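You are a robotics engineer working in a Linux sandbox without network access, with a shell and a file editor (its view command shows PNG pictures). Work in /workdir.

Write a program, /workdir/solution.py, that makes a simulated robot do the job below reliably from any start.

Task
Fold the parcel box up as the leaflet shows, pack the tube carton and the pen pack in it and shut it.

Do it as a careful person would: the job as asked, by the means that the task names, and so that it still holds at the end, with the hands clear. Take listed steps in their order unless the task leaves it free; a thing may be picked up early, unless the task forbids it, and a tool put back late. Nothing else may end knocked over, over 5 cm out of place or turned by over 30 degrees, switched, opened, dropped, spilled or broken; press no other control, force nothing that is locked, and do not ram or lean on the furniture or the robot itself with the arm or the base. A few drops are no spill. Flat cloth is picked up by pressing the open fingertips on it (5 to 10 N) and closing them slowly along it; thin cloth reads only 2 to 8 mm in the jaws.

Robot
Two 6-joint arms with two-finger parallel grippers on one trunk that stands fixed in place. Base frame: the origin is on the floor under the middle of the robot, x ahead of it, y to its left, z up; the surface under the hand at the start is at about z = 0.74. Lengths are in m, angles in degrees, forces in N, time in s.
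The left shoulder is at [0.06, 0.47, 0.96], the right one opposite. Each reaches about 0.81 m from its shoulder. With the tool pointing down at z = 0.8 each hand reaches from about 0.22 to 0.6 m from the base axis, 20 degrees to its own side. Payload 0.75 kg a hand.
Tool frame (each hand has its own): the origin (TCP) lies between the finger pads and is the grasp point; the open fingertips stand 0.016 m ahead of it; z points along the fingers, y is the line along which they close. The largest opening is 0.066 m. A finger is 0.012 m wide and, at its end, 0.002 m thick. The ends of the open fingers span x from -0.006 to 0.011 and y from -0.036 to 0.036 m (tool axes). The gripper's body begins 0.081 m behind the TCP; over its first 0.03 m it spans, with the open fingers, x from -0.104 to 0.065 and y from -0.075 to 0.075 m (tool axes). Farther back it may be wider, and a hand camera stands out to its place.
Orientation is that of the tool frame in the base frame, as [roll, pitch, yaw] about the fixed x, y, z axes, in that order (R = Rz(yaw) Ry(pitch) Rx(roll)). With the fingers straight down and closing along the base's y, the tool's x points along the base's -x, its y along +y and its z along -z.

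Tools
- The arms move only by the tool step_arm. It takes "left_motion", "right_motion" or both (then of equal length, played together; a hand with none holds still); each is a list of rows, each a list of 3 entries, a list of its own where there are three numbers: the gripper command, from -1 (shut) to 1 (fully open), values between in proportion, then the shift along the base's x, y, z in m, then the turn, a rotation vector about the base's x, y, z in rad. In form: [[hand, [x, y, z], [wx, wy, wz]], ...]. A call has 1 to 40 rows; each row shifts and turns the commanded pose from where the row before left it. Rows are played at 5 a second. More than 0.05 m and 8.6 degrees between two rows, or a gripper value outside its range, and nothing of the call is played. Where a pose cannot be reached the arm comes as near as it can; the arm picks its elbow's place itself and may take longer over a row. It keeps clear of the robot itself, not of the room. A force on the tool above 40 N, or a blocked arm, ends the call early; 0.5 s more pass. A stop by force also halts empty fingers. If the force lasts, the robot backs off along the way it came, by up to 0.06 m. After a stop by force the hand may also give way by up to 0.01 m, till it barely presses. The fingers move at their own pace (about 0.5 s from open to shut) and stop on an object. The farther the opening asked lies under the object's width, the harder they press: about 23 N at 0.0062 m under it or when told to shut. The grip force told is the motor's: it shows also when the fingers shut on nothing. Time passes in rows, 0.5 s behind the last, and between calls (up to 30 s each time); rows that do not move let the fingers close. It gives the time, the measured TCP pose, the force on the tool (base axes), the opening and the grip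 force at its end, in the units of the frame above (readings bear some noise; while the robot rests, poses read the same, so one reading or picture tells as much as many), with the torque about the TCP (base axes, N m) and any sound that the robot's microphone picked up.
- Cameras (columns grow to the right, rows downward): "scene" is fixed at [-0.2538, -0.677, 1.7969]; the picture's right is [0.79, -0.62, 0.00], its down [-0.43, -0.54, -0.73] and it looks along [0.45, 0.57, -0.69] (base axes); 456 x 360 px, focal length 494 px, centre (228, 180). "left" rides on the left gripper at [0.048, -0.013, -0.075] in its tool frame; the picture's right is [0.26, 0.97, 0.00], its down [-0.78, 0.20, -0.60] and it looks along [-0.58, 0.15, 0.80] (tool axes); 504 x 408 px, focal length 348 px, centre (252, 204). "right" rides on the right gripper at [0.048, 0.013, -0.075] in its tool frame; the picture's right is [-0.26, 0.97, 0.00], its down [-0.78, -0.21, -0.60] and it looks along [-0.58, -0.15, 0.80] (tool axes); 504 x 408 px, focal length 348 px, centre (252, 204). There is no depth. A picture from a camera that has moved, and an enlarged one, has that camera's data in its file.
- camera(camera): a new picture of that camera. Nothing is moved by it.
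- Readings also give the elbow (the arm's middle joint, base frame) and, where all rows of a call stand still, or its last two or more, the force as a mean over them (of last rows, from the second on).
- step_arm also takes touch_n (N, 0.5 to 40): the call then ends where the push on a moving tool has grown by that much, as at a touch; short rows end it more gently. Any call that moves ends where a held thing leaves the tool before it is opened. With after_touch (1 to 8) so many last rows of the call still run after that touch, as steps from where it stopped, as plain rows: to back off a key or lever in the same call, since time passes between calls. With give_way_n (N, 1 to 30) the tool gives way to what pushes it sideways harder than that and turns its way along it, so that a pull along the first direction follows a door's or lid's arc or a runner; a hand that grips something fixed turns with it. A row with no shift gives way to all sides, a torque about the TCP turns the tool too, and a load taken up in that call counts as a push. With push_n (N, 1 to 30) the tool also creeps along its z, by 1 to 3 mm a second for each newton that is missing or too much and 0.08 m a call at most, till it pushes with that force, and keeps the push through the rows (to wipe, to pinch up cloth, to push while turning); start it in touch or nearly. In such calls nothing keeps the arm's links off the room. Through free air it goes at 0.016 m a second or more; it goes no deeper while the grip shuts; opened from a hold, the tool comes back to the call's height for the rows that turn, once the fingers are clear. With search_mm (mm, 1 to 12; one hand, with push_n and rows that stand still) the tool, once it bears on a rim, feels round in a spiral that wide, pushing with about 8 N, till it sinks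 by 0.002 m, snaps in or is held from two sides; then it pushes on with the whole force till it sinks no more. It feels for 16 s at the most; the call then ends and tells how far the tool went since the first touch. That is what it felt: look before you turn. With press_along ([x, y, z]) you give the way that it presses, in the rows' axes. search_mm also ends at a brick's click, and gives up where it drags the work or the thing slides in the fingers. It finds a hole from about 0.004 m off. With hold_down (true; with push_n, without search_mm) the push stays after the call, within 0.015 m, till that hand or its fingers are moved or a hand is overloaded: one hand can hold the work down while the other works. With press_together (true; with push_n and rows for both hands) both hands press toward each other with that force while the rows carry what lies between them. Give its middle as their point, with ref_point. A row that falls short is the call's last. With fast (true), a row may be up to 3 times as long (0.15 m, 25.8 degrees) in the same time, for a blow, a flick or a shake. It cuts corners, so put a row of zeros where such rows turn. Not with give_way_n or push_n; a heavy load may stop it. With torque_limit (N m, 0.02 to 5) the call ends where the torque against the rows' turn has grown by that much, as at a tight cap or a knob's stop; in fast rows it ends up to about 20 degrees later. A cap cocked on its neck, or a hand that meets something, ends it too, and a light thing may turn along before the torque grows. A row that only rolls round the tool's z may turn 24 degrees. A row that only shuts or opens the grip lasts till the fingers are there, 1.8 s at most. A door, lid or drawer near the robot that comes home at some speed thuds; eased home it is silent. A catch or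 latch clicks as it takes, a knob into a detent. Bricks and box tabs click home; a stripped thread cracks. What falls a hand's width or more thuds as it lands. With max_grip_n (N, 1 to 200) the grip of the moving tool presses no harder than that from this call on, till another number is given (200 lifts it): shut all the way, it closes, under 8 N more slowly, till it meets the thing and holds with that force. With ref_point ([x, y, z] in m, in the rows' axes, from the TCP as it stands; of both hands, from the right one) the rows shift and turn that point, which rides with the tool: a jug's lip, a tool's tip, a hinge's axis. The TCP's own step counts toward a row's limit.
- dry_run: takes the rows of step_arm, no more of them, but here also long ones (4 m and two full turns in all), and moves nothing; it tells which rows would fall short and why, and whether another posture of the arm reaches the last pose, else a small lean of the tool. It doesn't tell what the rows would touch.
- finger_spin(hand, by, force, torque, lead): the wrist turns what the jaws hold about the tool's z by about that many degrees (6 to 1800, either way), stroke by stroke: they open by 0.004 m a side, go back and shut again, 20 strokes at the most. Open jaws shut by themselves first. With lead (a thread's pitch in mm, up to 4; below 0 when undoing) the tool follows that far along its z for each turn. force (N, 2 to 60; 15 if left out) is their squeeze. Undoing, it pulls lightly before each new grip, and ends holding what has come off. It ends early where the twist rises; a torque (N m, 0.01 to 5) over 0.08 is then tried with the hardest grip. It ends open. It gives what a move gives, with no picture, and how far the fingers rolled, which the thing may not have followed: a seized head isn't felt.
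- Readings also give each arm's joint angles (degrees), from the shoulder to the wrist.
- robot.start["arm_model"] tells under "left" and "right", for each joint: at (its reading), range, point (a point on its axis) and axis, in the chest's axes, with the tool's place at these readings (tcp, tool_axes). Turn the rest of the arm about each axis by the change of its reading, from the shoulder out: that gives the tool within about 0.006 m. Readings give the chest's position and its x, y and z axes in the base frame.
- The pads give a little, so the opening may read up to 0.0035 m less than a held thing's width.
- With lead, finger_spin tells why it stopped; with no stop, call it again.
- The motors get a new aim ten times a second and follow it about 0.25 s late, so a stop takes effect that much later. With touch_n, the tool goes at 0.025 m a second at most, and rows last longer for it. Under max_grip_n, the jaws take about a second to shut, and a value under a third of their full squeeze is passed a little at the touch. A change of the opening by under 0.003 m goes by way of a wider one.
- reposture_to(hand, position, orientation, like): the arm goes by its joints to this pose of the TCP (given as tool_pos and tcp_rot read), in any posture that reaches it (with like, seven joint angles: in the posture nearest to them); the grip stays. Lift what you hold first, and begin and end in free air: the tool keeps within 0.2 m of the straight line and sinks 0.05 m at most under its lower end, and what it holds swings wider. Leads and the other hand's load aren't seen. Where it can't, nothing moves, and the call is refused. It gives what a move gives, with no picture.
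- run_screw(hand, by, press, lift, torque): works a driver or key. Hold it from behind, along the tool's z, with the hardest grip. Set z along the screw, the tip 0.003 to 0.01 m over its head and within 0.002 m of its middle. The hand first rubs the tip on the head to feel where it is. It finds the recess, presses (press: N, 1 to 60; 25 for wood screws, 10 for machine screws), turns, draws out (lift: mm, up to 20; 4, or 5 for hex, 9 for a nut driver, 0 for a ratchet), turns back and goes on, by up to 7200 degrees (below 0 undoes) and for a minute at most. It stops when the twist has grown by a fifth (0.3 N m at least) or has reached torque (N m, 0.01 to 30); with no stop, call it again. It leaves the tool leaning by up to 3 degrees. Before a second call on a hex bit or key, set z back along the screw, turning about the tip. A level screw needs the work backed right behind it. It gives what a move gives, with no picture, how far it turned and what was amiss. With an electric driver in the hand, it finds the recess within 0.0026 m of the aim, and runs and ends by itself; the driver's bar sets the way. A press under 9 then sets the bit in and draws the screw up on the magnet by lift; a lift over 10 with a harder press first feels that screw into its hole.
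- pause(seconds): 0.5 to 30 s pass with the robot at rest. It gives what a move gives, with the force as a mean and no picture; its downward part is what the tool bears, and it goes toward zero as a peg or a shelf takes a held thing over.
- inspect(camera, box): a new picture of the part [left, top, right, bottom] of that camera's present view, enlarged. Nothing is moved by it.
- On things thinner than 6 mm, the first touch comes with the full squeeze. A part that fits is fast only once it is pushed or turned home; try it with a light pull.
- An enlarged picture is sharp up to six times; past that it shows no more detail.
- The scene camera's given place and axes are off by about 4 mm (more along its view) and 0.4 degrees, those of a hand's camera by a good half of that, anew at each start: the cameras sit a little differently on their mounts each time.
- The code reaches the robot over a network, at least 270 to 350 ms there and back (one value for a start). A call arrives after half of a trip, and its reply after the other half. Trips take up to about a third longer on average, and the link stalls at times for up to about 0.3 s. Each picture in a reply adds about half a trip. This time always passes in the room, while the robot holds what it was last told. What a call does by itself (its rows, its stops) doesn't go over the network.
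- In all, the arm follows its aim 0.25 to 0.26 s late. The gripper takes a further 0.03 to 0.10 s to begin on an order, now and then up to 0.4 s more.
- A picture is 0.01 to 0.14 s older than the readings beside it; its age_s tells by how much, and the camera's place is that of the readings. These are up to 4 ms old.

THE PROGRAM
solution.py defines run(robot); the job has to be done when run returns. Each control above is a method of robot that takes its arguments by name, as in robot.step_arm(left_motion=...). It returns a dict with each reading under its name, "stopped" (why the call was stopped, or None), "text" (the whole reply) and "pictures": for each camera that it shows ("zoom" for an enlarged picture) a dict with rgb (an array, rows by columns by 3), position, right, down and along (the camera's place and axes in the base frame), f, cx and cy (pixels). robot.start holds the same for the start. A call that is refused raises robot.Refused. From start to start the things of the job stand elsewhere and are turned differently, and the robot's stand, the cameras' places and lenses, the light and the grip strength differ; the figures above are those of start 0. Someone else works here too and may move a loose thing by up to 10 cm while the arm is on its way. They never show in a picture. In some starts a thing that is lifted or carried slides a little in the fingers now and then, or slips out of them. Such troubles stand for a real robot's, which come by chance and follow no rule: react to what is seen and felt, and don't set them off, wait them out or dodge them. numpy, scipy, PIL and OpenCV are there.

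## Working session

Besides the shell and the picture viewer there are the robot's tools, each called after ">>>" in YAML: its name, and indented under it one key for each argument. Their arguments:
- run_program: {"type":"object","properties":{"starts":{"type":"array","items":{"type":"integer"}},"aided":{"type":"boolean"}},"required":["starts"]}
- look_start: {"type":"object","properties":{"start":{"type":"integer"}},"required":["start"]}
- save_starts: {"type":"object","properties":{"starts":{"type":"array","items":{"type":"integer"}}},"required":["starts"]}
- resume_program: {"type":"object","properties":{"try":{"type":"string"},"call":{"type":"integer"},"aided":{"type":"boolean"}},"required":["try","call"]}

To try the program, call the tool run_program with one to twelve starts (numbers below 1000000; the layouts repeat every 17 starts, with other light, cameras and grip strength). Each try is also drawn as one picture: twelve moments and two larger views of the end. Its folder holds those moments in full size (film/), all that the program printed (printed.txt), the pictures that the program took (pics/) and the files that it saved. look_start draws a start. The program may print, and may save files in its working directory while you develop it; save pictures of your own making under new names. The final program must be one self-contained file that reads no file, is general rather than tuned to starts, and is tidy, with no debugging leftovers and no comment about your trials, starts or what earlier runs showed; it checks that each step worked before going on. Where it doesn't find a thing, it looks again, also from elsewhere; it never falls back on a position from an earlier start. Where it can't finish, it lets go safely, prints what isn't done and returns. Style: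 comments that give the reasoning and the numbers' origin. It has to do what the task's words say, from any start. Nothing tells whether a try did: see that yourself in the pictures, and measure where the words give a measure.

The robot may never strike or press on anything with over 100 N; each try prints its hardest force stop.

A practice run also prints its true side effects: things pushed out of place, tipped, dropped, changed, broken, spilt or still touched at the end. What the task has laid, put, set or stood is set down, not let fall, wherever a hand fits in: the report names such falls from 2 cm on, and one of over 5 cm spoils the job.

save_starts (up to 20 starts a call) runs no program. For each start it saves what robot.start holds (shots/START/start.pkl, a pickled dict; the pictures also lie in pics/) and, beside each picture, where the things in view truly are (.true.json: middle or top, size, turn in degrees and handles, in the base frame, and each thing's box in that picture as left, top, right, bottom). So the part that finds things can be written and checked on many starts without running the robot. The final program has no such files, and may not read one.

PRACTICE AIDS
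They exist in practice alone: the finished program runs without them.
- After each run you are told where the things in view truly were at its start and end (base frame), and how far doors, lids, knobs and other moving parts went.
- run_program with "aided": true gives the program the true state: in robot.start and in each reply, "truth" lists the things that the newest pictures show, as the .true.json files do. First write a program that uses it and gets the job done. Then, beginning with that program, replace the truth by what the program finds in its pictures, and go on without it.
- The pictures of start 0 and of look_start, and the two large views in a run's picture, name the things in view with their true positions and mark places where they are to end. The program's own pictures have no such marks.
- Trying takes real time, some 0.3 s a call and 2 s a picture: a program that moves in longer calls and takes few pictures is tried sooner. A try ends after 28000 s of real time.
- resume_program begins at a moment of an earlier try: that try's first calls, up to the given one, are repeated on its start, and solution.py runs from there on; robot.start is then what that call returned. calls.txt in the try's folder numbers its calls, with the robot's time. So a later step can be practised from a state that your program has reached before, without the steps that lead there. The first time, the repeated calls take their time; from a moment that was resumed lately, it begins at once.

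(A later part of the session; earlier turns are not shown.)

```bash
cd /workdir; cat src/fold.py
```

```text
# ---------------------------------------------------------------------------
# Folding
# ---------------------------------------------------------------------------
# A crease yields at about 0.25 N m and springs back to about 0.7 of the angle
# that it was folded to, less 15 degrees: to stand square, a panel has to go to
# 145 degrees or more. Creep under load adds some degrees. Points are given as
# (u, v, z) in the box's frame, in mm, and forces in N.

NO_PUSH = np.zeros(3)
HOLD_N = 18         # the table's friction (0.45) then holds the blank against 8 N
HOOK = 52           # where the crease under the front wall's top rests after 110 degrees
PARK = {"left": np.array([0.25, 0.50, 0.98]), "right": np.array([0.25, -0.45, 0.98])}
DOWN = tool_axes(-UP, np.array([-1.0, 0, 0]))
SHUT = [Way(opening=0, rows=1), Way(rows=3)]    # the jaws take three rows to get there


def opened(opening):
    return [Way(opening=opening, rows=1), Way(rows=2)]


class Folder:
    """The moves that fold the blank. One hand holds it down while the other works.

    Each move notes in the box the angles that it should have left; a look has to confirm them.
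    """

    def __init__(self, rig):
        self.rig, self.box = rig, None

    def hand(self, end):
        """The hand at the front wall's end (1) or at the lid's end (-1) of the blank."""
        return self.rig.arms["left" if end * self.box.flip > 0 else "right"]

    def park(self, *arms):
        self.rig.travel({arm: Way(PARK[arm.name], DOWN) for arm in arms or self.rig.arms.values()}, 0.2, within=1)

    def press(self, arm, u, v, force=HOLD_N):
        """From just above, set the shut fingertips on the card and bear down."""
        self.rig.move({arm: [Way(self.box.at(u, v, CARD + 5)), Way(push=-force * UP), Way(rows=2)]}, 0.004)

    def hold(self, holder, u, v, lean=-42, force=13):
        """Set the holding hand down at (u, v), leaning out of the other's way, or move it there."""
        box, rig = self.box, self.rig
        above = Way(box.at(u, v, 18), box.hand(0, lean), 0)
        if holder.push.any():
            rig.move({holder: [Way(push=NO_PUSH), Way(holder.aimed_tip() + 0.012 * UP), above]}, 0.015)
            rig.settle(holder, within=0.002)
        else:
            rig.travel({holder: above}, 0.08, within=0.002)
        self.press(holder, u, v, force)

    def release(self, arm):
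        """Stop bearing down and lift the fingertips clear."""
        self.rig.move({arm: [Way(push=NO_PUSH), Way(arm.aimed_tip() + 0.012 * UP)]}, 0.01)

    def grip(self, arm, what):
        """Shut the jaws on card, which reads 1.6 mm or more in them."""
        self.rig.move({arm: [Way(opening=0, push=NO_PUSH, rows=1), Way(rows=3)]})
        if arm.width < 0.001:
            raise Trouble(f"the {what} is not in the jaws")

    def drag(self, place):
        """Slide the open blank to a new place under the fingertips of both hands, or of the one that reaches it."""
        box, rig = self.box, self.rig
        spots = {arm: v for arm, v in ((self.hand(1), 35), (self.hand(-1), -215)) if arm.reaches(box.at(0, v, 0), DOWN)}
        if not spots:
            raise Trouble("the blank is out of reach")
        rig.travel({arm: Way(box.at(0, v, 16), DOWN, 0) for arm, v in spots.items()}, 0.08, within=0.003)
        rig.move({arm: [Way(box.at(0, v, CARD + 3)), Way(push=-8 * UP), Way(rows=2)] for arm, v in spots.items()}, 0.004)
        self.tell("on", *spots)
        rows = math.ceil(max(np.linalg.norm(Box(*place).at(0, v, 0) - box.at(0, v, 0)) for v in spots.values()) / 0.008)
        plans = {}
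        for arm, v in spots.items():
            path = np.array([Box(*each).at(0, v, CARD + 3) for each in np.linspace(box.place, place, rows + 1)])
            plans[arm] = [Way(point, push=3.5 * step / max(np.linalg.norm(step), 0.001) - 8 * UP, rows=1)
                          for point, step in zip(path[1:], np.diff(path, axis=0))]
            plans[arm] += [Way(rows=2), Way(push=NO_PUSH, rows=3), Way(path[-1] + 0.02 * UP, rows=2)]
        rig.move(plans)
        box.place = place

    # The side walls. Card that lies flat gives no edge to get under, and a side
    # wall's crease is too stiff to be lifted by friction on its edge. An ear's
    # crease is a quarter as long: the ear is lifted first and serves as a handle.

    def grip_ear(self, s):
        """Prise up the front ear on the far (1) or the near (-1) side by its cut end, and grip it once it stands."""
        box, rig = self.box, self.rig
        arm, holder = self.hand(1), self.hand(-1)
        ear, out, spot = SIDE_NAME[s] + " front ear", box.along(0, 1, 0), (46 if s > 0 else -58, -25)

        def at(angle, radius=58):
            return box.arc(ear, angle, radius, 109 * s) + 0.0017 * UP

        rig.travel({arm: Way(at(0, 68) + 0.01 * UP, box.hand(0, 10), 0.045, finger=out),
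                    holder: Way(box.at(*spot, 16), box.hand(0, -42), 0)}, 0.08)
        self.press(holder, *spot)
        if box.angle[ear] < 15:
            # The finger bears on the table, so that it cannot miss the edge, and then
            # on the edge with 14 N, of which friction (0.4) gives enough to lift it.
            rig.move({arm: [Way(at(0, 63), finger=out), Way(push=-6 * UP)]}, 0.003)
            rig.move({arm: [Way(push=-5 * out - 6 * UP), Way(at(0), finger=out),
                            Way(push=-14 * out - 6 * UP, rows=3), Way(push=-14 * out, rows=3)],
                      holder: [Way(rows=3), Way(push=7 * out - HOLD_N * UP, rows=4)]}, 0.003)
            rig.move({arm: [Way(at(angle), finger=out, push=force * box.normal(ear, angle + 90) + 2.5 * box.normal(ear, angle))
                            for angle, force in ((14, 14), (28, 13), (40, 11), (50, 8))]}, 0.002)
            self.tell("prised", arm, holder)
            rig.move({arm: [Way(at(50, 66), finger=out, push=NO_PUSH), Way(box.at(109 * s, 146, 30), finger=out)],
                      holder: Way(push=-HOLD_N * UP, rows=4)}, 0.008)
        # The ear now rests at about 25 degrees: come in under it and stand it up between the jaws.
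        box.angle[ear] = 88
        rig.move({arm: [Way(box.at(109 * s, 146, 7), finger=out, rows=3), Way(box.at(109 * s, 130, 9), finger=out)]
                       + [Way(at(angle) - 0.018 * UP, finger=out, push=-2 * out) for angle in (40, 55)]
                       + [Way(box.on(ear, 109 * s, 119), box.hand(0, 0))]}, 0.005)
        self.grip(arm, ear)
        self.tell("gripped", arm)

    def pull_side(self, s):
        """Tip a side wall up by its gripped ear, so that it keeps a bend. The ear cannot turn in the pads."""
        box, rig = self.box, self.rig
        arm, holder = self.hand(1), self.hand(-1)
        side, ear = SIDE_NAME[s] + " side", SIDE_NAME[s] + " front ear"

        def at(angle, force):
            box.angle[side] = angle
            return Way(box.on(ear, 109 * s, 119), box.hand(-0.8 * angle * s, 0), push=force * box.normal(side, angle + 30))

        rig.move({arm: [at(angle, 4) for angle in (15, 30, 45, 60)],
                  holder: Way(push=box.along(2 * s, 0, -HOLD_N), rows=4)}, 0.004)
        self.tell("pulled", arm, holder)
        rig.move({arm: [at(30, 0), *opened(0.045), Way(box.at(80 * s, 85, 75))],
                  holder: Way(push=-HOLD_N * UP, rows=4)}, 0.008)
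        box.angle[side], box.angle[ear] = 25, 48

    def fold_side(self, s):
        box, rig = self.box, self.rig
        arm, holder = self.hand(1), self.hand(-1)
        side, out = SIDE_NAME[s] + " side", box.along(s, 0, 0)
        if box.angle[side] < 15:
            self.grip_ear(s)
            self.pull_side(s)
        self.hold(holder, -30 * s, 0, force=HOLD_N)
        rig.travel({arm: Way(box.at(144 * s, 60, 8), box.hand(8 * s, 0, (0, -s)), 0.06, finger=out)}, 0.075, within=0.002)
        rig.move({arm: [Way(box.arc(side, angle, 45, 60) - 0.012 * UP, finger=out, push=-force * out)
                        for angle, force in ((25, 2), (45, 5), (60, 7), (75, 7))]}, 0.005)
        self.tell("75", arm)

        # The bent ear would meet the base and block the wall at square. So the hand
        # rolls about the outer finger, and the inner one sweeps the ear straight again.
        def rolled(angle):
            return Way(box.at(s * (93 + 10 * sin(angle)), 66, 31), box.hand(0, 0, (-sin(angle), -s * cos(angle))), 0.045,
                       -8 * out, finger=box.along(s * cos(angle), -sin(angle), 0))

        rig.move({arm: rolled(0)}, 0.003)
        rig.move({arm: [rolled(angle) for angle in (15, 30, 45, 60, 75, 92)] + [Way(rows=2)]}, 0.003)
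        self.tell("straight", arm)
        rig.move({arm: [rolled(angle) for angle in range(60, -1, -15)]}, 0.006)

        # At 147 degrees the ears lie on the front and back walls: the side goes no farther.
        def over(angle, force, lift=0.0, opening=None):
            return Way(box.arc(side, angle, 33, 62) + (0.0017 + lift) * UP, opening=opening, finger=out,
                       push=force * box.normal(side, angle))

        rig.move({arm: [over(angle, 7, opening=0.025) for angle in np.linspace(90, 147, 7)] + [Way(rows=2)]}, 0.004)
        self.tell("over", arm)
        rig.insist({arm: box.normal(side, 147)}, 11, within=0.0015)
        rig.pause(8)
        self.tell(f"insisted {arm.push}", arm, holder)
        rig.move({arm: [over(angle, 0) for angle in np.linspace(147, 70, 7)] + [over(70, 0, 0.04)]}, 0.01)
        self.release(holder)
        box.angle[side], box.angle[SIDE_NAME[s] + " front ear"] = 87, -5

    def fold_ears(self, end, ears):
        """Grip each of `ears` at the front (1) or the back (-1), turn it in to 143 degrees and let it spring back."""
        box, rig = self.box, self.rig
        arm, holder = self.hand(end), self.hand(-end)
        spot, radius = (0, -50 * end), 39 if end > 0 else 34
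        for ear in ears:
            s = 1 if ear.startswith("far") else -1
            start = box.angle[ear] if box.angle[ear] > 15 else -10

            def at(angle, opening=None, force=0.0):
                R = box.hand(0, 6 * end, (-sin(angle), s * end * cos(angle)))
                return Way(box.arc(ear, angle, radius, 113 * s, -CARD / 2), R, opening, force * box.normal(ear, angle))

            plans = {arm: at(start, 0.05)}
            if not holder.push.any():
                plans[holder] = Way(box.at(*spot, 16), box.hand(0, -40 * end), 0)
            rig.travel(plans, 0.07, within=0.002)
            if holder in plans:
                self.press(holder, *spot)
            self.grip(arm, ear)
            rig.move({arm: [at(angle, force=2) for angle in np.linspace(start + 10, 143, 12)] + [Way(rows=2)]}, 0.008)
            rig.pause(3)
            self.tell(ear, arm)
            box.angle[ear] = 83
            rig.move({arm: [at(angle) for angle in np.linspace(130, 85, 4)] + opened(0.03) + [Way(at(85).point + 0.045 * UP)]}, 0.014)
        self.release(holder)

    # The front wall. Its top and the inner wall are first creased into a hook on
    # the table; rolled on an upright wall they would push the ears over.

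    def curl_front(self):
        box, rig = self.box, self.rig
        arm, holder = self.hand(1), self.hand(-1)
        out = box.along(0, 1, 0)

        def at(roll, radius=36, u=0):
            return box.arc("top", roll, radius, u, np.interp(roll, [0, 90, 180], [1, 4, 7]))

        if box.angle["top"] < 25:
            # The blank is lifted by its near wall, so that a finger fits under the inner wall.
            # A leaning finger that touched the table would dig in: it stays 8 mm above it.
            wall = box.arc("near side", box.angle["near side"], 22, 0, -CARD / 2)
            rig.travel({holder: Way(wall, box.hand(0, -15, (0, -1)), 0.05),
                        arm: Way(box.at(-35, 195, 10), box.hand(0, 54), WIDEST, finger=out)}, 0.08)
            self.grip(holder, "near side")
            rig.move({holder: Way(wall + 0.036 * UP)}, 0.008)
            rig.move({arm: [Way(box.at(-35, 195, 8), finger=out), Way(box.at(-35, 157, 8), finger=out)]}, 0.008)
            rig.move({holder: [Way(wall + 0.006 * UP), *opened(0.04), Way(rows=1), Way(wall + 0.04 * UP)]}, 0.008)
            self.tell("down", holder, arm)
            self.hold(holder, 0, 113)
            rig.move({arm: [Way(at(roll, 36, -35), finger=out, push=8 * box.normal("top", roll)) for roll in range(15, 76, 15)]}, 0.004)
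            self.tell("roll 75", arm, holder)
            rig.move({arm: [Way(at(30, 36, -35), finger=out, push=NO_PUSH), Way(at(20, 85, -35), finger=out),
                            Way(at(15, 70), box.hand(0, 42), 0)]}, 0.012)
            rig.settle(arm, within=0.002)
        else:
            rig.travel({arm: Way(at(15, 70), box.hand(0, 42), 0)}, 0.08, within=0.002)
            self.hold(holder, 0, 113)
        rig.move({arm: [Way(at(15))] + [Way(at(roll), push=8 * box.normal("top", roll)) for roll in np.linspace(40, 110, 6)]
                       + [Way(rows=3)]}, 0.005)
        self.tell("roll 110", arm, holder)
        rig.move({arm: [Way(at(roll), push=NO_PUSH) for roll in (80, 45)] + [Way(box.at(0, 185, 28))]}, 0.01)
        self.release(holder)
        box.angle["top"] = HOOK

    def lift_hook(self):
        """Grip the hook and raise it, so that the front wall keeps a bend and a finger fits under it."""
        box, rig = self.box, self.rig
        arm = self.hand(1)

        def at(front, radius, opening=None):
            box.angle["front"] = front
            lean = max(90 - HOOK - front, 0)
            return Way(box.arc("top", 90 - lean - front, radius, 0, -CARD / 2), box.hand(0, lean), opening)

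        rig.travel({arm: at(0, 65, 0.032)}, 0.09)
        rig.move({arm: at(0, 24)}, 0.006)
        self.grip(arm, "inner wall")
        rig.move({arm: [at(front, 24) for front in (10, 20, 30, 40, 48, 56)]}, 0.006)
        self.tell("hook up", arm)
        rig.move({arm: [at(40, 24), at(24, 24), *opened(0.032), Way(rows=1), at(24, 70)]}, 0.01)
        box.angle["front"] = 18

    def lock_front(self):
        """Roll the front wall over the ears between two fingers, and push its tabs into their slots."""
        box, rig = self.box, self.rig
        arm, holder = self.hand(1), self.hand(-1)
        out = box.along(0, 1, 0)

        def hooked(front, roll):
            """Where the inner fingertip meets the inner wall, and the way that it pushes. Roll is top plus inner."""
            box.angle["front"], box.angle["top"] = front, min(roll - 5, 95)
            inner = roll - box.angle["top"]
            return box.arc("inner", inner, 31, 0), box.normal("inner", inner)

        def claw(front, roll, lean, squeeze=0.0):
            """The inner finger on the inner wall, the outer one behind the front wall."""
            (point, down), across = hooked(front, roll), box.along(0, cos(lean), -sin(lean))
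            normal = box.normal("front", front)
            width = ((box.arc("front", front, 0, 0) - point) @ normal) / (across @ normal)
            push = np.interp(roll, [52, 100], [0, 6]) * down + np.interp(roll, [52, 100, 180], [4, 1, 8]) * normal
            return Way(point + width * across, box.hand(0, lean), width - squeeze, push, finger=out)

        self.hold(holder, 0, -15)
        if box.angle["front"] < 35 or box.angle["top"] + box.angle["inner"] < 85:
            box.angle.update(top=HOOK, inner=0)
            if box.angle["front"] < 12:
                self.lift_hook()
                rig.move({arm: Way(box.at(0, 185, 75))}, 0.01)
            else:
                rig.travel({arm: Way(box.at(0, 185, 75), box.hand(0, 20), 0.032)}, 0.1, within=0.003)
            rig.move({arm: [Way(box.at(0, 175, 60), box.hand(0, 55), 0.05, finger=-out),
                            Way(box.arc("top", HOOK, 36, 0, 14), finger=-out)]}, 0.01)
            rig.settle(arm)
            rig.move({arm: [Way(point, finger=-out, push=force * down)
                            for front, roll, force in ((20, 58, 0), (32, 78, 4), (45, 100, 7))
                            for point, down in [hooked(front, roll)]]}, 0.004)
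            self.tell("hooked", arm, holder)
            # The hook is eased while the wall rises, to clear the ears' tips, and the
            # wall waits at 80 degrees till the hook lies over them.
            for way in ((47, 100, 56), (56, 88, 56), (66, 76, 56), (78, 70, 51), (79, 85, 37), (80, 100, 22), (87, 98, 17), (88, 112, 8)):
                rig.move({arm: claw(*way)}, 0.003)
        else:
            # The wall has been rolled before and has sprung half open again.
            wide = claw(55, 115, 40, -0.012)
            rig.travel({arm: Way(wide.point - 0.04 * wide.R[:, 2], wide.R, wide.opening, finger=out)}, 0.1, within=0.002)
            rig.move({arm: [Way(wide.point, finger=out), claw(70, 115, 25), claw(88, 112, 8)]}, 0.003)
        self.tell("88/112", arm)
        rig.move({holder: [Way(push=NO_PUSH), Way(box.at(0, -10, 14)), Way(box.at(0, -80, 70))]}, 0.015)
        for way in ((89, 125, 2, 0.001), (90, 140, -3, 0.002), (90, 155, -6, 0.003), (90, 168, -6, 0.004), (90, 180, -6, 0.004)):
            rig.move({arm: claw(*way)}, 0.003)
        rig.move({arm: [Way(opening=0, push=NO_PUSH, rows=1), Way(rows=5)]})
        self.tell("pinched", arm)
        box.angle.update(front=90, top=85, inner=95)
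        # The tabs ride on the base till the pinching fingers draw the inner wall down, with about 25 N.
        start, clicks = arm.aimed_tip(), rig.clicks
        for depth in range(4, 17, 2):
            rig.move({arm: [Way(start - depth / 1000 * UP, push=-1.3 * depth * UP), Way(rows=2)]}, 0.002)
            if rig.clicks > clicks or arm.force[2] > 31:
                break
        rig.move({arm: [Way(start, push=NO_PUSH, rows=2), Way(rows=2), *opened(0.03), Way(box.at(0, 78, 70))]}, 0.01)
        self.tell("let go", arm)

    def seat_tabs(self, force):
        """Press on the wall's top over each tab, which drives it fully home."""
        box, rig = self.box, self.rig
        arm = self.hand(1)
        for u in -50, 50:
            rig.travel({arm: Way(box.at(u, 77, 58), box.hand(0, 0), 0)}, 0.058)
            rig.move({arm: [Way(box.at(u, 77, 51)), Way(push=-force * UP), Way(rows=3)]}, 0.004)
            self.tell("seated", arm)
            self.release(arm)
        box.angle.update(top=90, inner=90)

    def grip_front(self):
        """Take the locked front wall in the jaws, as a handle for the whole box."""
        box, arm = self.box, self.hand(1)
        self.rig.travel({arm: Way(box.at(0, 78, 24), box.hand(0, 0), 0.04)}, 0.09, within=0.002)
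        self.grip(arm, "front wall")

    def slide(self, place):
        """Slide the box to a new place by its front wall."""
        box = self.box
        self.grip_front()
        box.place = place
        self.rig.move({self.hand(1): [Way(box.at(0, 78, 24), box.hand(0, 0)), Way(rows=2),
                                      *opened(0.04), Way(box.at(0, 78, 75))]}, 0.012)

    # The back wall and the lid. Raised all the way the back wall springs back to 38
    # degrees, where nothing would back the lid while its wings are folded. So it first
    # gets a slight bend, by which the lid hovers and a finger fits under wings and flap.

    def bend_back(self):
        box, rig = self.box, self.rig
        arm, holder = self.hand(-1), self.hand(1)
        out = box.along(0, -1, 0)
        rig.travel({arm: Way(box.at(0, -335, 9), box.hand(0, -54), WIDEST, finger=out)}, 0.08, within=0.002)
        self.grip_front()
        # Tilted by 6 degrees, the box lifts the flap's end off the table.
        rig.move({holder: [Way(box.at(0, 81, 25), box.hand(0, 6), rows=4), Way(rows=2)]})
        rig.move({arm: Way(box.at(0, -294, 9), finger=out)}, 0.008)
        rig.move({holder: [Way(box.at(0, 78, 24), box.hand(0, 0), rows=3), *opened(0.04)]})
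        self.hold(holder, 0, -40, 10)
        rig.move({arm: [Way(box.arc("back", angle, 205, 0), finger=out, push=2 * box.normal("back", angle))
                        for angle in range(8, 41, 8)] + [Way(rows=3)]}, 0.01)
        self.tell("bent", holder, arm)
        rig.move({arm: [Way(box.arc("back", 20, 205, 0), finger=out, push=NO_PUSH),
                        Way(box.at(0, -290, 20), finger=out), Way(box.at(0, -335, 20), finger=out)]}, 0.015)
        self.release(holder)
        box.angle["back"] = 8

    def pin_lid(self, u, v_outside, v_under, spot):
        """Lay a finger under the hovering lid's rim and press the lid flat. Gives the box as it then lies."""
        box, rig = self.box, self.rig
        arm, holder, out = self.hand(-1), self.hand(1), box.along(0, -1, 0)
        rig.travel({arm: Way(box.at(u, v_outside, 9), box.hand(0, -54), WIDEST, finger=out),
                    holder: Way(box.on("lid", *spot, 15), box.hand(0, 25), 0)}, 0.1, within=0.002)
        rig.move({arm: Way(box.at(u, v_under, 9), finger=out)}, 0.01)
        self.press(holder, *spot, 20)
        self.tell("flat", holder, arm)
        flat = box.copy()
        flat.angle.update(back=0, lid=0)
        return flat

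    def unpin_lid(self, spot):
        self.rig.move({self.hand(1): [Way(push=NO_PUSH), Way(self.box.on("lid", *spot, 18))]}, 0.01)

    def fold_wing(self, s):
        """Fold a wing to about 165 degrees: it then rests just past square and enters the box unguided."""
        rig, arm, holder = self.rig, self.hand(-1), self.hand(1)
        wing, spot = SIDE_NAME[s] + " wing", (35 * s, -202)
        box = self.pin_lid(123 * s, -290, -246, spot)
        rear, inward = box.along(0, -1, 0), box.along(-s, 0, 0)
        anchor = holder.tip() - box.at(0, 0, 0)

        def at(angle, force, gap=2):
            # The finger's flank, 8 mm beside its middle, bears on the wing's rear corner.
            point = box.arc(wing, angle, np.interp(angle, [45, 100], [30, 24]), -243, gap + 8 * sin(angle))
            # As the hand rises, its upper finger closes in, away from the holder.
            opening = min(arm.opening, np.interp(angle, [45, 105], [WIDEST, 0.042]))
            return Way(point, opening=opening, push=force * box.normal(wing, angle), finger=rear)

        def fold(angles, force):
            # The arms are soft sideways: the holder pushes back, and tells how far the box has slid all the same.
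            rig.move({arm: [at(angle, force) for angle in angles] + [Way(rows=2)],
                      holder: Way(push=box.along(6 * s, -3, -20), rows=4)}, 0.004)
            self.tell(f"{angles[-1]}", holder, arm)
            box.place[:2] = (holder.tip() - anchor)[:2]
            rig.move({arm: [at(angles[-1], force), Way(rows=2)]}, 0.004)
            rig.insist({arm: inward}, 14, within=0.003)
            self.tell(f"  insisted {box.local(arm.aimed_tip())} {arm.push}", holder, arm)

        # The lower of the open fingers lifts the wing; the shut fingers, which clear the holder, fold it over.
        fold((45, 65, 85, 105), 9)
        rig.move({arm: [at(70, 0, 6), Way(box.at(131 * s, -243, 20), box.hand(0, -45), finger=rear),
                        Way(opening=0, finger=rear, rows=4), Way(box.at(131 * s, -243, 9), finger=rear), Way(rows=1)]}, 0.008)
        self.tell("shut", holder, arm)
        fold((55, 70, 90, 115), 8)
        fold((135, 156), 7)
        rig.move({arm: [at(angle, 0, 4) for angle in (135, 110, 85)]
                       + [Way(box.at(110 * s, -270, 50)), Way(box.at(110 * s, -315, 70))],
                  holder: Way(push=-20 * UP, rows=4)}, 0.01)
        self.box.place = box.place
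        self.unpin_lid(spot)
        self.box.angle[wing] = 98

    def fold_flap(self):
        """Fold the flap so that it rests at 65 degrees: its spring against the front wall is what keeps the lid shut."""
        rig, arm = self.rig, self.hand(-1)
        box = self.pin_lid(0, -335, -302, (0, -205))
        out = box.along(0, -1, 0)

        def at(angle, radius, gap, force, R=None):
            return Way(box.arc("flap", angle, radius, 0, gap), R, push=force * box.normal("flap", angle), finger=out)

        rig.move({arm: [at(angle, 23, 0, 7) for angle in (45, 65, 85)] + [Way(rows=2)]}, 0.003)
        self.tell("85", arm)
        rig.move({arm: [at(60, 25, 6, 0), at(30, 45, 6, 0), at(30, 50, 6, 0, box.hand(0, -45)),
                        Way(opening=0, finger=out, rows=4), Way(rows=2)]}, 0.008)
        rig.move({arm: [at(40, 25, 3, 0)] + [at(angle, 23, 2, 7) for angle in (60, 80, 100, 132)]}, 0.004)
        self.tell("over", arm)
        rig.move({arm: [at(angle, 26, 4, 0) for angle in (110, 85, 60)] + [Way(box.at(0, -305, 50)), Way(box.at(0, -315, 70))]}, 0.01)
        self.unpin_lid((0, -205))
        self.box.angle["flap"] = 66

    def steady(self):
        """Grip the near wall at its front end and bear down, with the hand leaning out of the lid's way."""
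        box, rig, holder = self.box, self.rig, self.hand(1)
        rig.travel({holder: Way(box.at(-91.3, 27, 35), box.hand(0, 49, (0, 1)), 0.04)}, 0.09, within=0.002)
        self.grip(holder, "near side")
        rig.move({holder: [Way(push=-10 * UP), Way(rows=2)]})

    def unsteady(self):
        self.rig.move({self.hand(1): [Way(push=NO_PUSH), *opened(0.025), Way(self.box.at(-91.3, 120, 100))]}, 0.015)

    def raise_back(self):
        """Lift the lid till the back wall stands square, and let it down to where the wall springs back."""
        box, rig = self.box, self.rig
        arm, out = self.hand(-1), box.along(0, -1, 0)
        self.steady()
        rig.travel({arm: Way(box.at(0, -335, 35), box.hand(0, -54), WIDEST, finger=out)}, 0.1, within=0.002)
        rig.move({arm: [Way(box.at(0, -292, 10), finger=out), Way(box.at(0, -260, 10), finger=out)]}, 0.01)

        def at(back, lid, gap=0):
            box.angle.update(back=back, lid=lid)
            return Way(box.arc("lid", lid, 128, 0, gap), finger=out)

        rig.move({arm: [at(*way) for way in ((15, 8), (30, 20), (45, 25), (60, 25), (75, 25), (90, 25))] + [Way(rows=3)]}, 0.012)
        self.tell("back up", arm)
        rig.move({arm: [at(75, 15), at(55, 10), at(38, 8, 15),
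                        Way(at(38, 8, 15).point + 0.06 * out + 0.045 * UP, finger=out)]}, 0.015)
        self.unsteady()

    def shut(self):
        """Bring the lid over, tuck its flap in behind the front wall and press it home."""
        box, rig = self.box, self.rig
        arm, tucker = self.hand(-1), self.hand(1)
        out, back0, lid0 = box.along(0, 1, 0), box.angle["back"], box.angle["lid"]
        self.steady()

        def at(back, lid, lean=45, gap=0):
            box.angle.update(back=max(back, back0), lid=max(lid, lid0))
            return Way(box.arc("lid", box.angle["lid"], 100, 0, gap), box.hand(0, -lean), 0)

        near = at(0, 0, 72, 15)
        rig.travel({arm: Way(near.point - 0.09 * near.R[:, 2], near.R, 0)}, 0.1, within=0.003)
        rig.move({arm: [near, at(48, 16, 72), at(62, 20, 65), at(76, 22, 58), at(90, 26, 50), at(90, 38), at(90, 49)]}, 0.008)
        self.tell("49", arm, tucker)
        # From here on the push on the lid holds the box down, and the steadying hand is in the flap's way.
        self.unsteady()
        rig.move({arm: [at(90, 55), at(90, 64)]}, 0.005)

        def claw(lid, flap, gap=0.0, force=None):
            """The inner finger on the lid, the outer one on the flap."""
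            box.angle.update(back=88, lid=lid)
            return Way(box.arc("flap", flap, 25, 0, gap), box.hand(0, 25), 0.038,
                       None if force is None else force * box.normal("flap", 100), finger=out)

        flap = box.angle["flap"]
        rig.travel({tucker: claw(54, flap, 4)}, 0.15, within=0.003)
        rig.move({tucker: [claw(71, flap, 2), Way(rows=2)]}, 0.006)
        rig.settle(tucker)
        self.tell("taken", arm, tucker)
        # The other hand is now free to back the box, which the push on the flap would slide away.
        rig.move({arm: [Way(box.at(0, -20, 110)), Way(box.at(0, -105, 75)), Way(box.at(0, -98, 38))]}, 0.015)
        rig.settle(arm)
        rig.move({arm: [Way(box.at(0, -83, 38)), Way(rows=2)]}, 0.004)
        rig.move({tucker: [claw(70, 85, 0, 2), claw(71, 105, 0, 3), Way(rows=2)], arm: Way(push=3 * out, rows=5)}, 0.003)
        rig.insist({arm: out, tucker: -out}, 8, within=0.0015)
        self.tell("flap in", arm, tucker)
        # At 80 degrees the flap's edge is 10 mm down behind the wall. The outer finger
        # lets it go and passes outside the wall, while the inner one takes the lid home.
        rig.move({tucker: [claw(76, 105), claw(80, 105), Way(rows=2)]}, 0.003)
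        self.tell("80", arm, tucker)
        finger = tucker.aimed_tip(-out)
        rig.move({tucker: [Way(finger, box.hand(0, 8), 0.06, NO_PUSH, finger=-out, rows=7), Way(rows=2)]})
        self.tell("eased", arm, tucker)
        rig.move({tucker: [Way(box.at(0, 36, 49), push=-4 * UP, finger=-out), Way(rows=2)]}, 0.003)
        rig.pause(8)
        self.tell("home", arm, tucker)
        rig.move({tucker: [Way(push=NO_PUSH), Way(box.at(0, 36, 90), finger=-out)]}, 0.008)
        self.tell("top off", arm, tucker)
        rig.move({arm: [Way(push=NO_PUSH), Way(box.at(0, -120, 50))]}, 0.008)
        self.tell("back off", arm, tucker)
        box.angle.update(back=88, lid=93, flap=85)
```

```bash
cd /workdir; cat src/box.py src/calib.py
```

```text
# ---------------------------------------------------------------------------
# The box
# ---------------------------------------------------------------------------

# The blank as measured in the cameras' pictures, in mm, in its own frame: the
# origin is on the table under the middle of the base, v points to the front
# wall and u to the side wall that is farther from the robot. Each panel has its
# parent, a point on its crease, the way it sticks out, and its outline.
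CARD = 2.6


def _both(half):
    return half + [(-u, v) for u, v in reversed(half)]


PANELS = {
    "base": (None, None, None, _both([(91.3, 81.3), (91.3, -81.3)])),
    "front": ("base", (0, 81.3), (0, 1), _both([(92.8, 126.6), (92.8, 87), (91.3, 81.3)])),
    "top": ("front", (0, 126.6), (0, 1), _both([(88.7, 133.3), (88.7, 126.6)])),
    "inner": ("top", (0, 133.3), (0, 1), _both([(32, 176.5), (34, 179.4), (66, 179.4), (68, 176.5),
                                                (86, 176.5), (88.7, 133.3)])),
    "back": ("base", (0, -81.3), (0, -1), _both([(91.2, -81.3), (91.2, -127.5)])),
    "lid": ("back", (0, -127.5), (0, -1), _both([(86.8, -127.5), (86.8, -279.5)])),
    "flap": ("lid", (0, -279.5), (0, -1), _both([(82.7, -279.5), (70.8, -317.1)])),
}
SIDE_NAME = {1: "far", -1: "near"}
for _s, _name in SIDE_NAME.items():
    for _part, _parent, _crease, _out, _outline in (
            ("side", "base", (91.3, 0), (1, 0), [(91.3, 78.5), (136.6, 78.5), (136.6, -79), (91.3, -79)]),
            ("front ear", _name + " side", (0, 78.5), (0, 1),
             [(94.5, 136.9), (124.5, 136.9), (134.7, 117), (134.7, 78.5), (94.5, 78.5)]),
            ("back ear", _name + " side", (0, -79), (0, -1),
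             [(94.4, -79), (134.7, -79), (134.7, -111.2), (124.6, -131.2), (94.4, -131.2)]),
            ("wing", "lid", (86.8, 0), (1, 0),
             [(86.8, -133.5), (93.5, -135), (101.5, -140.5), (109, -148), (116.5, -159.5),
              (124.1, -174.5), (124.1, -259.7), (86.8, -273.8)])):
        PANELS[f"{_name} {_part}"] = (_parent, (_s * _crease[0], _crease[1]), (_s * _out[0], _out[1]),
                                      [(_s * u, v) for u, v in _outline][::_s])


class Box:
    """Where the blank lies and how far each crease is folded, in degrees."""

    def __init__(self, x, y, heading):
        self.place = np.array([x, y, heading], float)   # heading: direction of v, in rad
        self.angle = {name: 0.0 for name in PANELS}

    def copy(self):
        other = Box(*self.place)
        other.angle = dict(self.angle)
        return other

    @property
    def flip(self):
        """1 if the front wall points to the robot's left, else -1; the work is then mirrored."""
        return 1 if math.sin(self.place[2]) > 0 else -1

    @property
    def axes(self):
        c, s = math.cos(self.place[2]), math.sin(self.place[2])
        return np.array([[s * self.flip, c, 0], [-c * self.flip, s, 0], [0, 0, 1]])

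    def at(self, u, v, z):
        return np.r_[self.place[:2], TABLE] + self.axes @ [u, v, z] / 1000

    def along(self, u, v, z):
        return self.axes @ np.array([u, v, z], float)

    def local(self, point):
        return (point - np.r_[self.place[:2], TABLE]) @ self.axes * 1000

    def hand(self, lean_u, lean_v, camera=(-1, 0)):
        """Fingers down, the hand leaning toward +u and +v by so many degrees, its camera toward (u, v)."""
        up = self.along(math.tan(math.radians(lean_u)), math.tan(math.radians(lean_v)), 1)
        return tool_axes(-up, self.along(*camera, 0))

    def frame(self, name):
        """(R, t): a point X of the flat blank is now at R X + t, in the box's frame."""
        parent, crease, out, _ = PANELS[name]
        if parent is None:
            return np.eye(3), np.zeros(3)
        R0, t0 = self.frame(parent)
        pivot = np.array([*crease, CARD / 2])
        a = math.radians(self.angle[name])
        R = rot_x(a * out[1]) if out[1] else rot_y(-a * out[0])
        return R0 @ R, R0 @ (pivot - R @ pivot) + t0

    def on(self, name, u, v, z=CARD / 2):
        """Where a point of the flat blank is now, in the base frame."""
        R, t = self.frame(name)
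        return self.at(*(R @ [u, v, z] + t))

    def arc(self, name, angle, radius, along, gap=0.0):
        """A point `gap` mm off a panel's outer face, were the panel folded to `angle`.

        It lies `radius` from the crease, and at the flat blank's u or v = `along` on it.
        """
        parent, crease, out, _ = PANELS[name]
        R, t = self.frame(parent)
        pivot = np.array([along, crease[1], CARD / 2] if out[1] else [crease[0], along, CARD / 2])
        point = pivot + radius * (np.array([*out, 0]) * cos(angle) + UP * sin(angle))
        return self.at(*(R @ point + t)) - self.normal(name, angle) * (CARD / 2 + gap) / 1000

    def normal(self, name, angle):
        """The way to push a panel that stands at `angle` to fold it farther."""
        parent, _, out, _ = PANELS[name]
        return self.axes @ self.frame(parent)[0] @ (UP * cos(angle) - np.array([*out, 0]) * sin(angle))



# The last 22 mm of a finger as the hand cameras show it: its outline in the tool's x and -z,
# and how far its inner and its outer face lie from the pad's plane there, in mm.
FINGER = Slab([(-1.55, -16), (8.15, -16), (14.15, 14), (-12.1, 14)], ([0, 0, 3, 3], [2.45, 2.45, 15.9, 15.9]), 0.7)
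FINGER.edges = FINGER.edges[:, FINGER.edges[0, :, 0, 1] < 6]
FINGER.cut = FINGER.cut[:FINGER.edges.shape[1]]
OPEN_FINGERS = Body([(FINGER, np.array([[1, 0, 0], [0, 0, s], [0, -1, 0]]) / 1000, np.array([0, s * WIDEST / 2, 0])) for s in (1, -1)])
OFFSET_SPREAD = np.radians([0.8, 0.5, 0.5, 1.5, 1.5, 3])     # how far the joints read wrong
SURE = 0.85         # the share of a model's outline that lies on edges when the model is right


class Eyes:
    """The hand cameras, and how the arms that carry them read wrong."""

    def __init__(self, rig):
        self.rig, self.sightings, self.mounts = rig, [], {}
        self.edge = 0.0     # x of the table's near edge

    def views(self, *arms):
        return [View(arm, self.rig.picture(arm.name), self.edge) for arm in arms or self.rig.arms.values()]

    def vantage(self, arm, aim, lean, camera, distance):
        """A waypoint from which the camera has `aim` in the free upper part of its picture.

        `lean` (degrees) and `camera` are given ahead and toward the arm's own side.
        """
        own = np.array([1, np.sign(SHOULDER[arm.name][1]), 1])
        R = tool_axes(-own * np.r_[np.tan(np.radians(lean)), 1], own * np.r_[camera, 0])
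        ray = R @ arm.camera_R @ unit([0, -0.33, 1])
        return Way(arm.reachable(aim - ray * distance + R @ ([0, 0, TIP] - arm.camera_p), R), R, WIDEST)

    def check_mount(self, arm, views):
        """How the camera sits on its mount, from where the open fingers are in its pictures."""
        views = [view for view in views if view.arm is arm]
        spread = np.array([0.0015, 0.0015, 0.0027] + [0.0026] * 3)

        def model(x):
            return OPEN_FINGERS, [(arm.camera_p + arm.camera_R @ x[:3], arm.camera_R @ turn(x[3:]))] * len(views)

        fit = Fit(views, [(0.9 - view.light) / 0.55 for view in views], model, spread, (20, 20, 14, 10, 5, 3))
        # The finger's shape is good to 0.3 mm, however many pictures show it.
        doubt = np.linalg.inv(fit.information + np.diag(spread ** -2)) + np.diag([0.0003 ** 2] * 3 + [0] * 3)
        self.mounts[arm] = fit.x, np.linalg.cholesky(np.linalg.inv(doubt)).T
        arm.mount = fit.x

    def sight(self, view, box, spread):
        """Where a camera stood relative to the flat blank, from the blank's outline in its picture."""
        (p, R), body = view.pose(), Body.of(box)
        fit = Fit([view], [view.tint], lambda x: (body, [(p + x[:3], turn(x[3:]) @ R)]),
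                  np.repeat(spread, 3), (30, 30, 20, 20, 12, 8, 5, 3, 3))
        # The play in the joints leaves about 0.4 mm and 0.1 degrees that no offset explains.
        doubt = np.linalg.inv(fit.information + np.eye(6)) + np.diag(np.repeat([0.0004, 0.002], 3) ** 2)
        fit.view, fit.box, fit.pose = view, box.copy(), (p + fit.x[:3], turn(fit.x[3:]) @ R)
        fit.weight = np.linalg.cholesky(np.linalg.inv(doubt)).T
        return fit

    def calibrate(self, box):
        """Solve for the arms' errors and the blank's place that explain all sightings best."""
        arms = list(self.rig.arms.values())

        def misses(x):
            out = [(x[24:] - box.place) / 0.1]
            for arm, errors in zip(arms, x[:24].reshape(2, 12)):
                mount, weight = self.mounts[arm]
                out += [errors[:6] / OFFSET_SPREAD, weight @ (errors[6:] - mount)]
            for fit in self.sightings:
                p, R = fit.view.pose(x[12 * arms.index(fit.view.arm):][:12])
                back = rot_z(fit.box.place[2] - x[26])
                p = back @ (p - np.r_[x[24:26], 0]) + np.r_[fit.box.place[:2], 0]
                out.append(fit.weight @ np.r_[p - fit.pose[0], turn_vector(back @ R @ fit.pose[1].T)])
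            return np.concatenate(out)

        start = np.concatenate([np.r_[arm.offsets, arm.mount] for arm in arms] + [box.place])
        result = least_squares(misses, start, loss="soft_l1", f_scale=2, x_scale=0.01)
        for arm, errors in zip(arms, result.x[:24].reshape(2, 12)):
            arm.correct(errors[:6], errors[6:])
        box.place = result.x[24:]
        return np.linalg.norm(result.fun[27:].reshape(-1, 6), axis=1)

    def find_blank(self, views):
        """The flat blank, from survey pictures. Its two ends are much alike, so both ways round are tried."""
        places = search(views, Box(0, 0, 1), grid(np.arange(0.2, 0.6, 0.02), np.arange(-0.36, 0.37, 0.02), np.radians(np.arange(-175, 180, 10))))
        tries = []
        for place in places[0], places[np.cos(places[:, 2] - places[0, 2]) < 0][0]:
            steps = np.linspace(-0.03, 0.03, 9)
            box = Box(*search(views, Box(*place), place + grid(steps, steps, 8 * steps))[0])
            fits = [fit for fit in (self.sight(view, box, (0.02, 0.06)) for view in views) if fit.matched > 40 and fit.share > 0.7]
            tries.append((sum(fit.matched for fit in fits), box, fits))
        _, box, self.sightings = max(tries, key=lambda each: each[0])
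        return box

    def survey(self, x, y, *arms):
        """Pictures from high up of the table round (x, y) on the left and (x, -y) on the right."""
        arms = arms or self.rig.arms.values()
        self.rig.travel({arm: self.vantage(arm, np.array([x, math.copysign(y, SHOULDER[arm.name][1]), TABLE]), (15, 0), (-1, 0), 0.42)
                         for arm in arms}, 0.2, within=1)
        return self.views(*arms)

    def find_edge(self, views):
        """The table's near edge: the farthest line that runs all across the pictures."""
        xs = np.arange(0.12, 0.36, 0.0025)
        strength = lines_across(views, xs, np.arange(-0.45, 0.45, 0.005))
        self.edge = xs[strength > 0.3].max(initial=0.17) - 0.005

    def overview(self):
        """Find the flat blank from high up. Gives it and the pictures."""
        views = []
        for x, ys in (0.3, (0.4, 0.16)), (0.4, (0.3, 0.14)):
            for y in ys:
                views += self.survey(x, y)
            for arm in self.rig.arms.values():
                arm.grey = table_grey([view for view in views if view.arm is arm])
            for view in views:
                view.develop(self.edge)
            self.find_edge(views)
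            for view in views:
                view.develop(self.edge)
            box = self.find_blank(views)
            if self.sightings:
                return box, views
        raise Trouble("the flat blank is not in sight")

    def start_up(self):
        """Find the blank and calibrate both arms on it. Gives the blank and the survey's pictures."""
        arms = self.rig.arms.values()
        for _ in range(3):
            box, views = self.overview()
            for arm in arms:
                self.check_mount(arm, views)
            misses = self.calibrate(box)
            # Leans and rolls like those of the work, so that each joint's offset shows.
            for lean, camera, distance, reach in (((20, 10), (-1, 0), 0.24, 190), ((0, 0), (0, 1), 0.2, 160), ((-20, 0), (0, 1), 0.2, 160),
                                                  ((0, 45), (0, 1), 0.33, 160), ((20, 30), (1, 1), 0.33, 160),
                                                  ((0, 45), (0, -1), 0.26, 160), ((0, 45), (-1, 0), 0.22, 200)):
                plans = {}
                for arm in arms:
                    aim = box.at(0, np.sign(SHOULDER[arm.name][1]) * box.flip * reach - 65, 0)
                    way = self.vantage(arm, aim, lean, camera, distance)
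                    way.point[0] = np.clip(way.point[0], 0.27, 0.47)    # between the robot's platform and the leaflet
                    if inverse(arm.name, way.point - TIP * way.R[:, 2], way.R) is not None:
                        plans[arm] = way
                if plans:
                    self.rig.travel(plans, 0.1, within=1)
                    fits = [self.sight(view, box, (0.008, 0.025)) for view in self.views(*plans)]
                    self.sightings += [fit for fit in fits if fit.matched > 25 and fit.share > 0.7]
                    misses = self.calibrate(box)
            print("calibration", len(misses), np.round(misses, 1), [np.degrees(arm.offsets).round(1) for arm in arms])  # dev
            # Sightings that are missing or disagree mean that the blank was moved meanwhile.
            if len(misses) >= 13 and misses.max() < 4:
                return box, views
            for arm in arms:
                arm.correct(np.zeros(6), arm.mount)
        raise Trouble("the arms could not be calibrated on the blank")

    def fit_box(self, views, box, chains):
        """Fit the box's place and its angles to the pictures.

        `chains` are the panels, each group hinged one to the next, that have just been
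        folded. A fold that failed is too far off for its edges to be matched, so these
        are first tried at all angles for where they cover the most card.
        """
        poses, tints = [view.pose() for view in views], [view.tint for view in views]

        def refine(box, spreads):
            def moved(x):
                other = box.copy()
                other.place = box.place + x[:3]
                other.angle.update({name: box.angle[name] + change for name, change in zip(spreads, x[3:])})
                return other

            fit = Fit(views, tints, lambda x: (Body.of(moved(x)), poses), np.r_[0.008, 0.008, 0.04, list(spreads.values())])
            fit.box, fit.doubts = moved(fit.x), dict(zip(spreads, fit.doubt[3:]))
            return fit

        def score(box, panels):
            """How much card the box covers, and how well the cut edges of these panels show."""
            faces = list(Body.of(box).faces())
            total = sum((view.outline(faces, pose) * view.vote).sum() for view, pose in zip(views, poses))
            if panels:
                body = Body.of(box, panels)
                edges = body.edges[:, body.cut, 0].mean(0)
                total += 30 * sum(np.nansum(sample(contrast, view.project(edges, pose)))
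                                  for view, pose, contrast in zip(views, poses, contrasts))
            return total

        meant = refine(box, {}).box
        # The tabs' slots would pass for the edges of ears.
        slots = [np.array([meant.at(s * u, v, CARD) for u, v in ((27, 66), (74, 66), (74, 83), (27, 83))]) for s in (-1, 1)]
        contrasts = [view.contrast * (1 - view.outline(slots, pose)) for view, pose in zip(views, poses)]
        scanned, folded = meant.copy(), sum(chains, ())
        for chain in chains:
            def scan(steps, panels):
                def tried(angles):
                    scanned.angle.update(zip(chain, angles))
                    return score(scanned, panels)

                tried(max(itertools.product(*steps), key=tried))

            if len(chain) == 1:
                scan([np.arange(-20, 111, 4)], chain)
            else:
                # The first steps are too coarse for the cut edges to tell.
                coarse, fine = (15, np.arange(-16, 17, 4)) if len(chain) == 2 else (30, np.arange(-10, 11, 10))
                scan([np.arange(0, 91, coarse)] * len(chain), ())
                scan([scanned.angle[name] + fine for name in chain], chain)
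        spreads = {name: 8 if name in folded else 3 for name, angle in box.angle.items() if abs(angle) > 1 or name in folded}
        fits = [refine(start, spreads) for start in ([meant, scanned] if chains else [meant])]
        return max(fits, key=lambda fit: score(fit.box, folded) + 15 * fit.matched + 100 * (fit is fits[0]))

    def locate(self, views, box, chains, reach=0.13):
        """The best fit of the box to the pictures: where it was, or else anywhere within `reach` and 40 degrees."""
        fit = self.fit_box(views, box, chains)
        if fit.share < SURE:
            moved, steps = box.copy(), np.arange(-reach, reach + 0.001, 0.01)
            moved.place = search(views, box, box.place + grid(steps, steps, np.radians(np.arange(-40, 41, 5))))[0]
            fit = max(fit, self.fit_box(views, moved, chains), key=lambda fit: fit.matched)
        return fit
```

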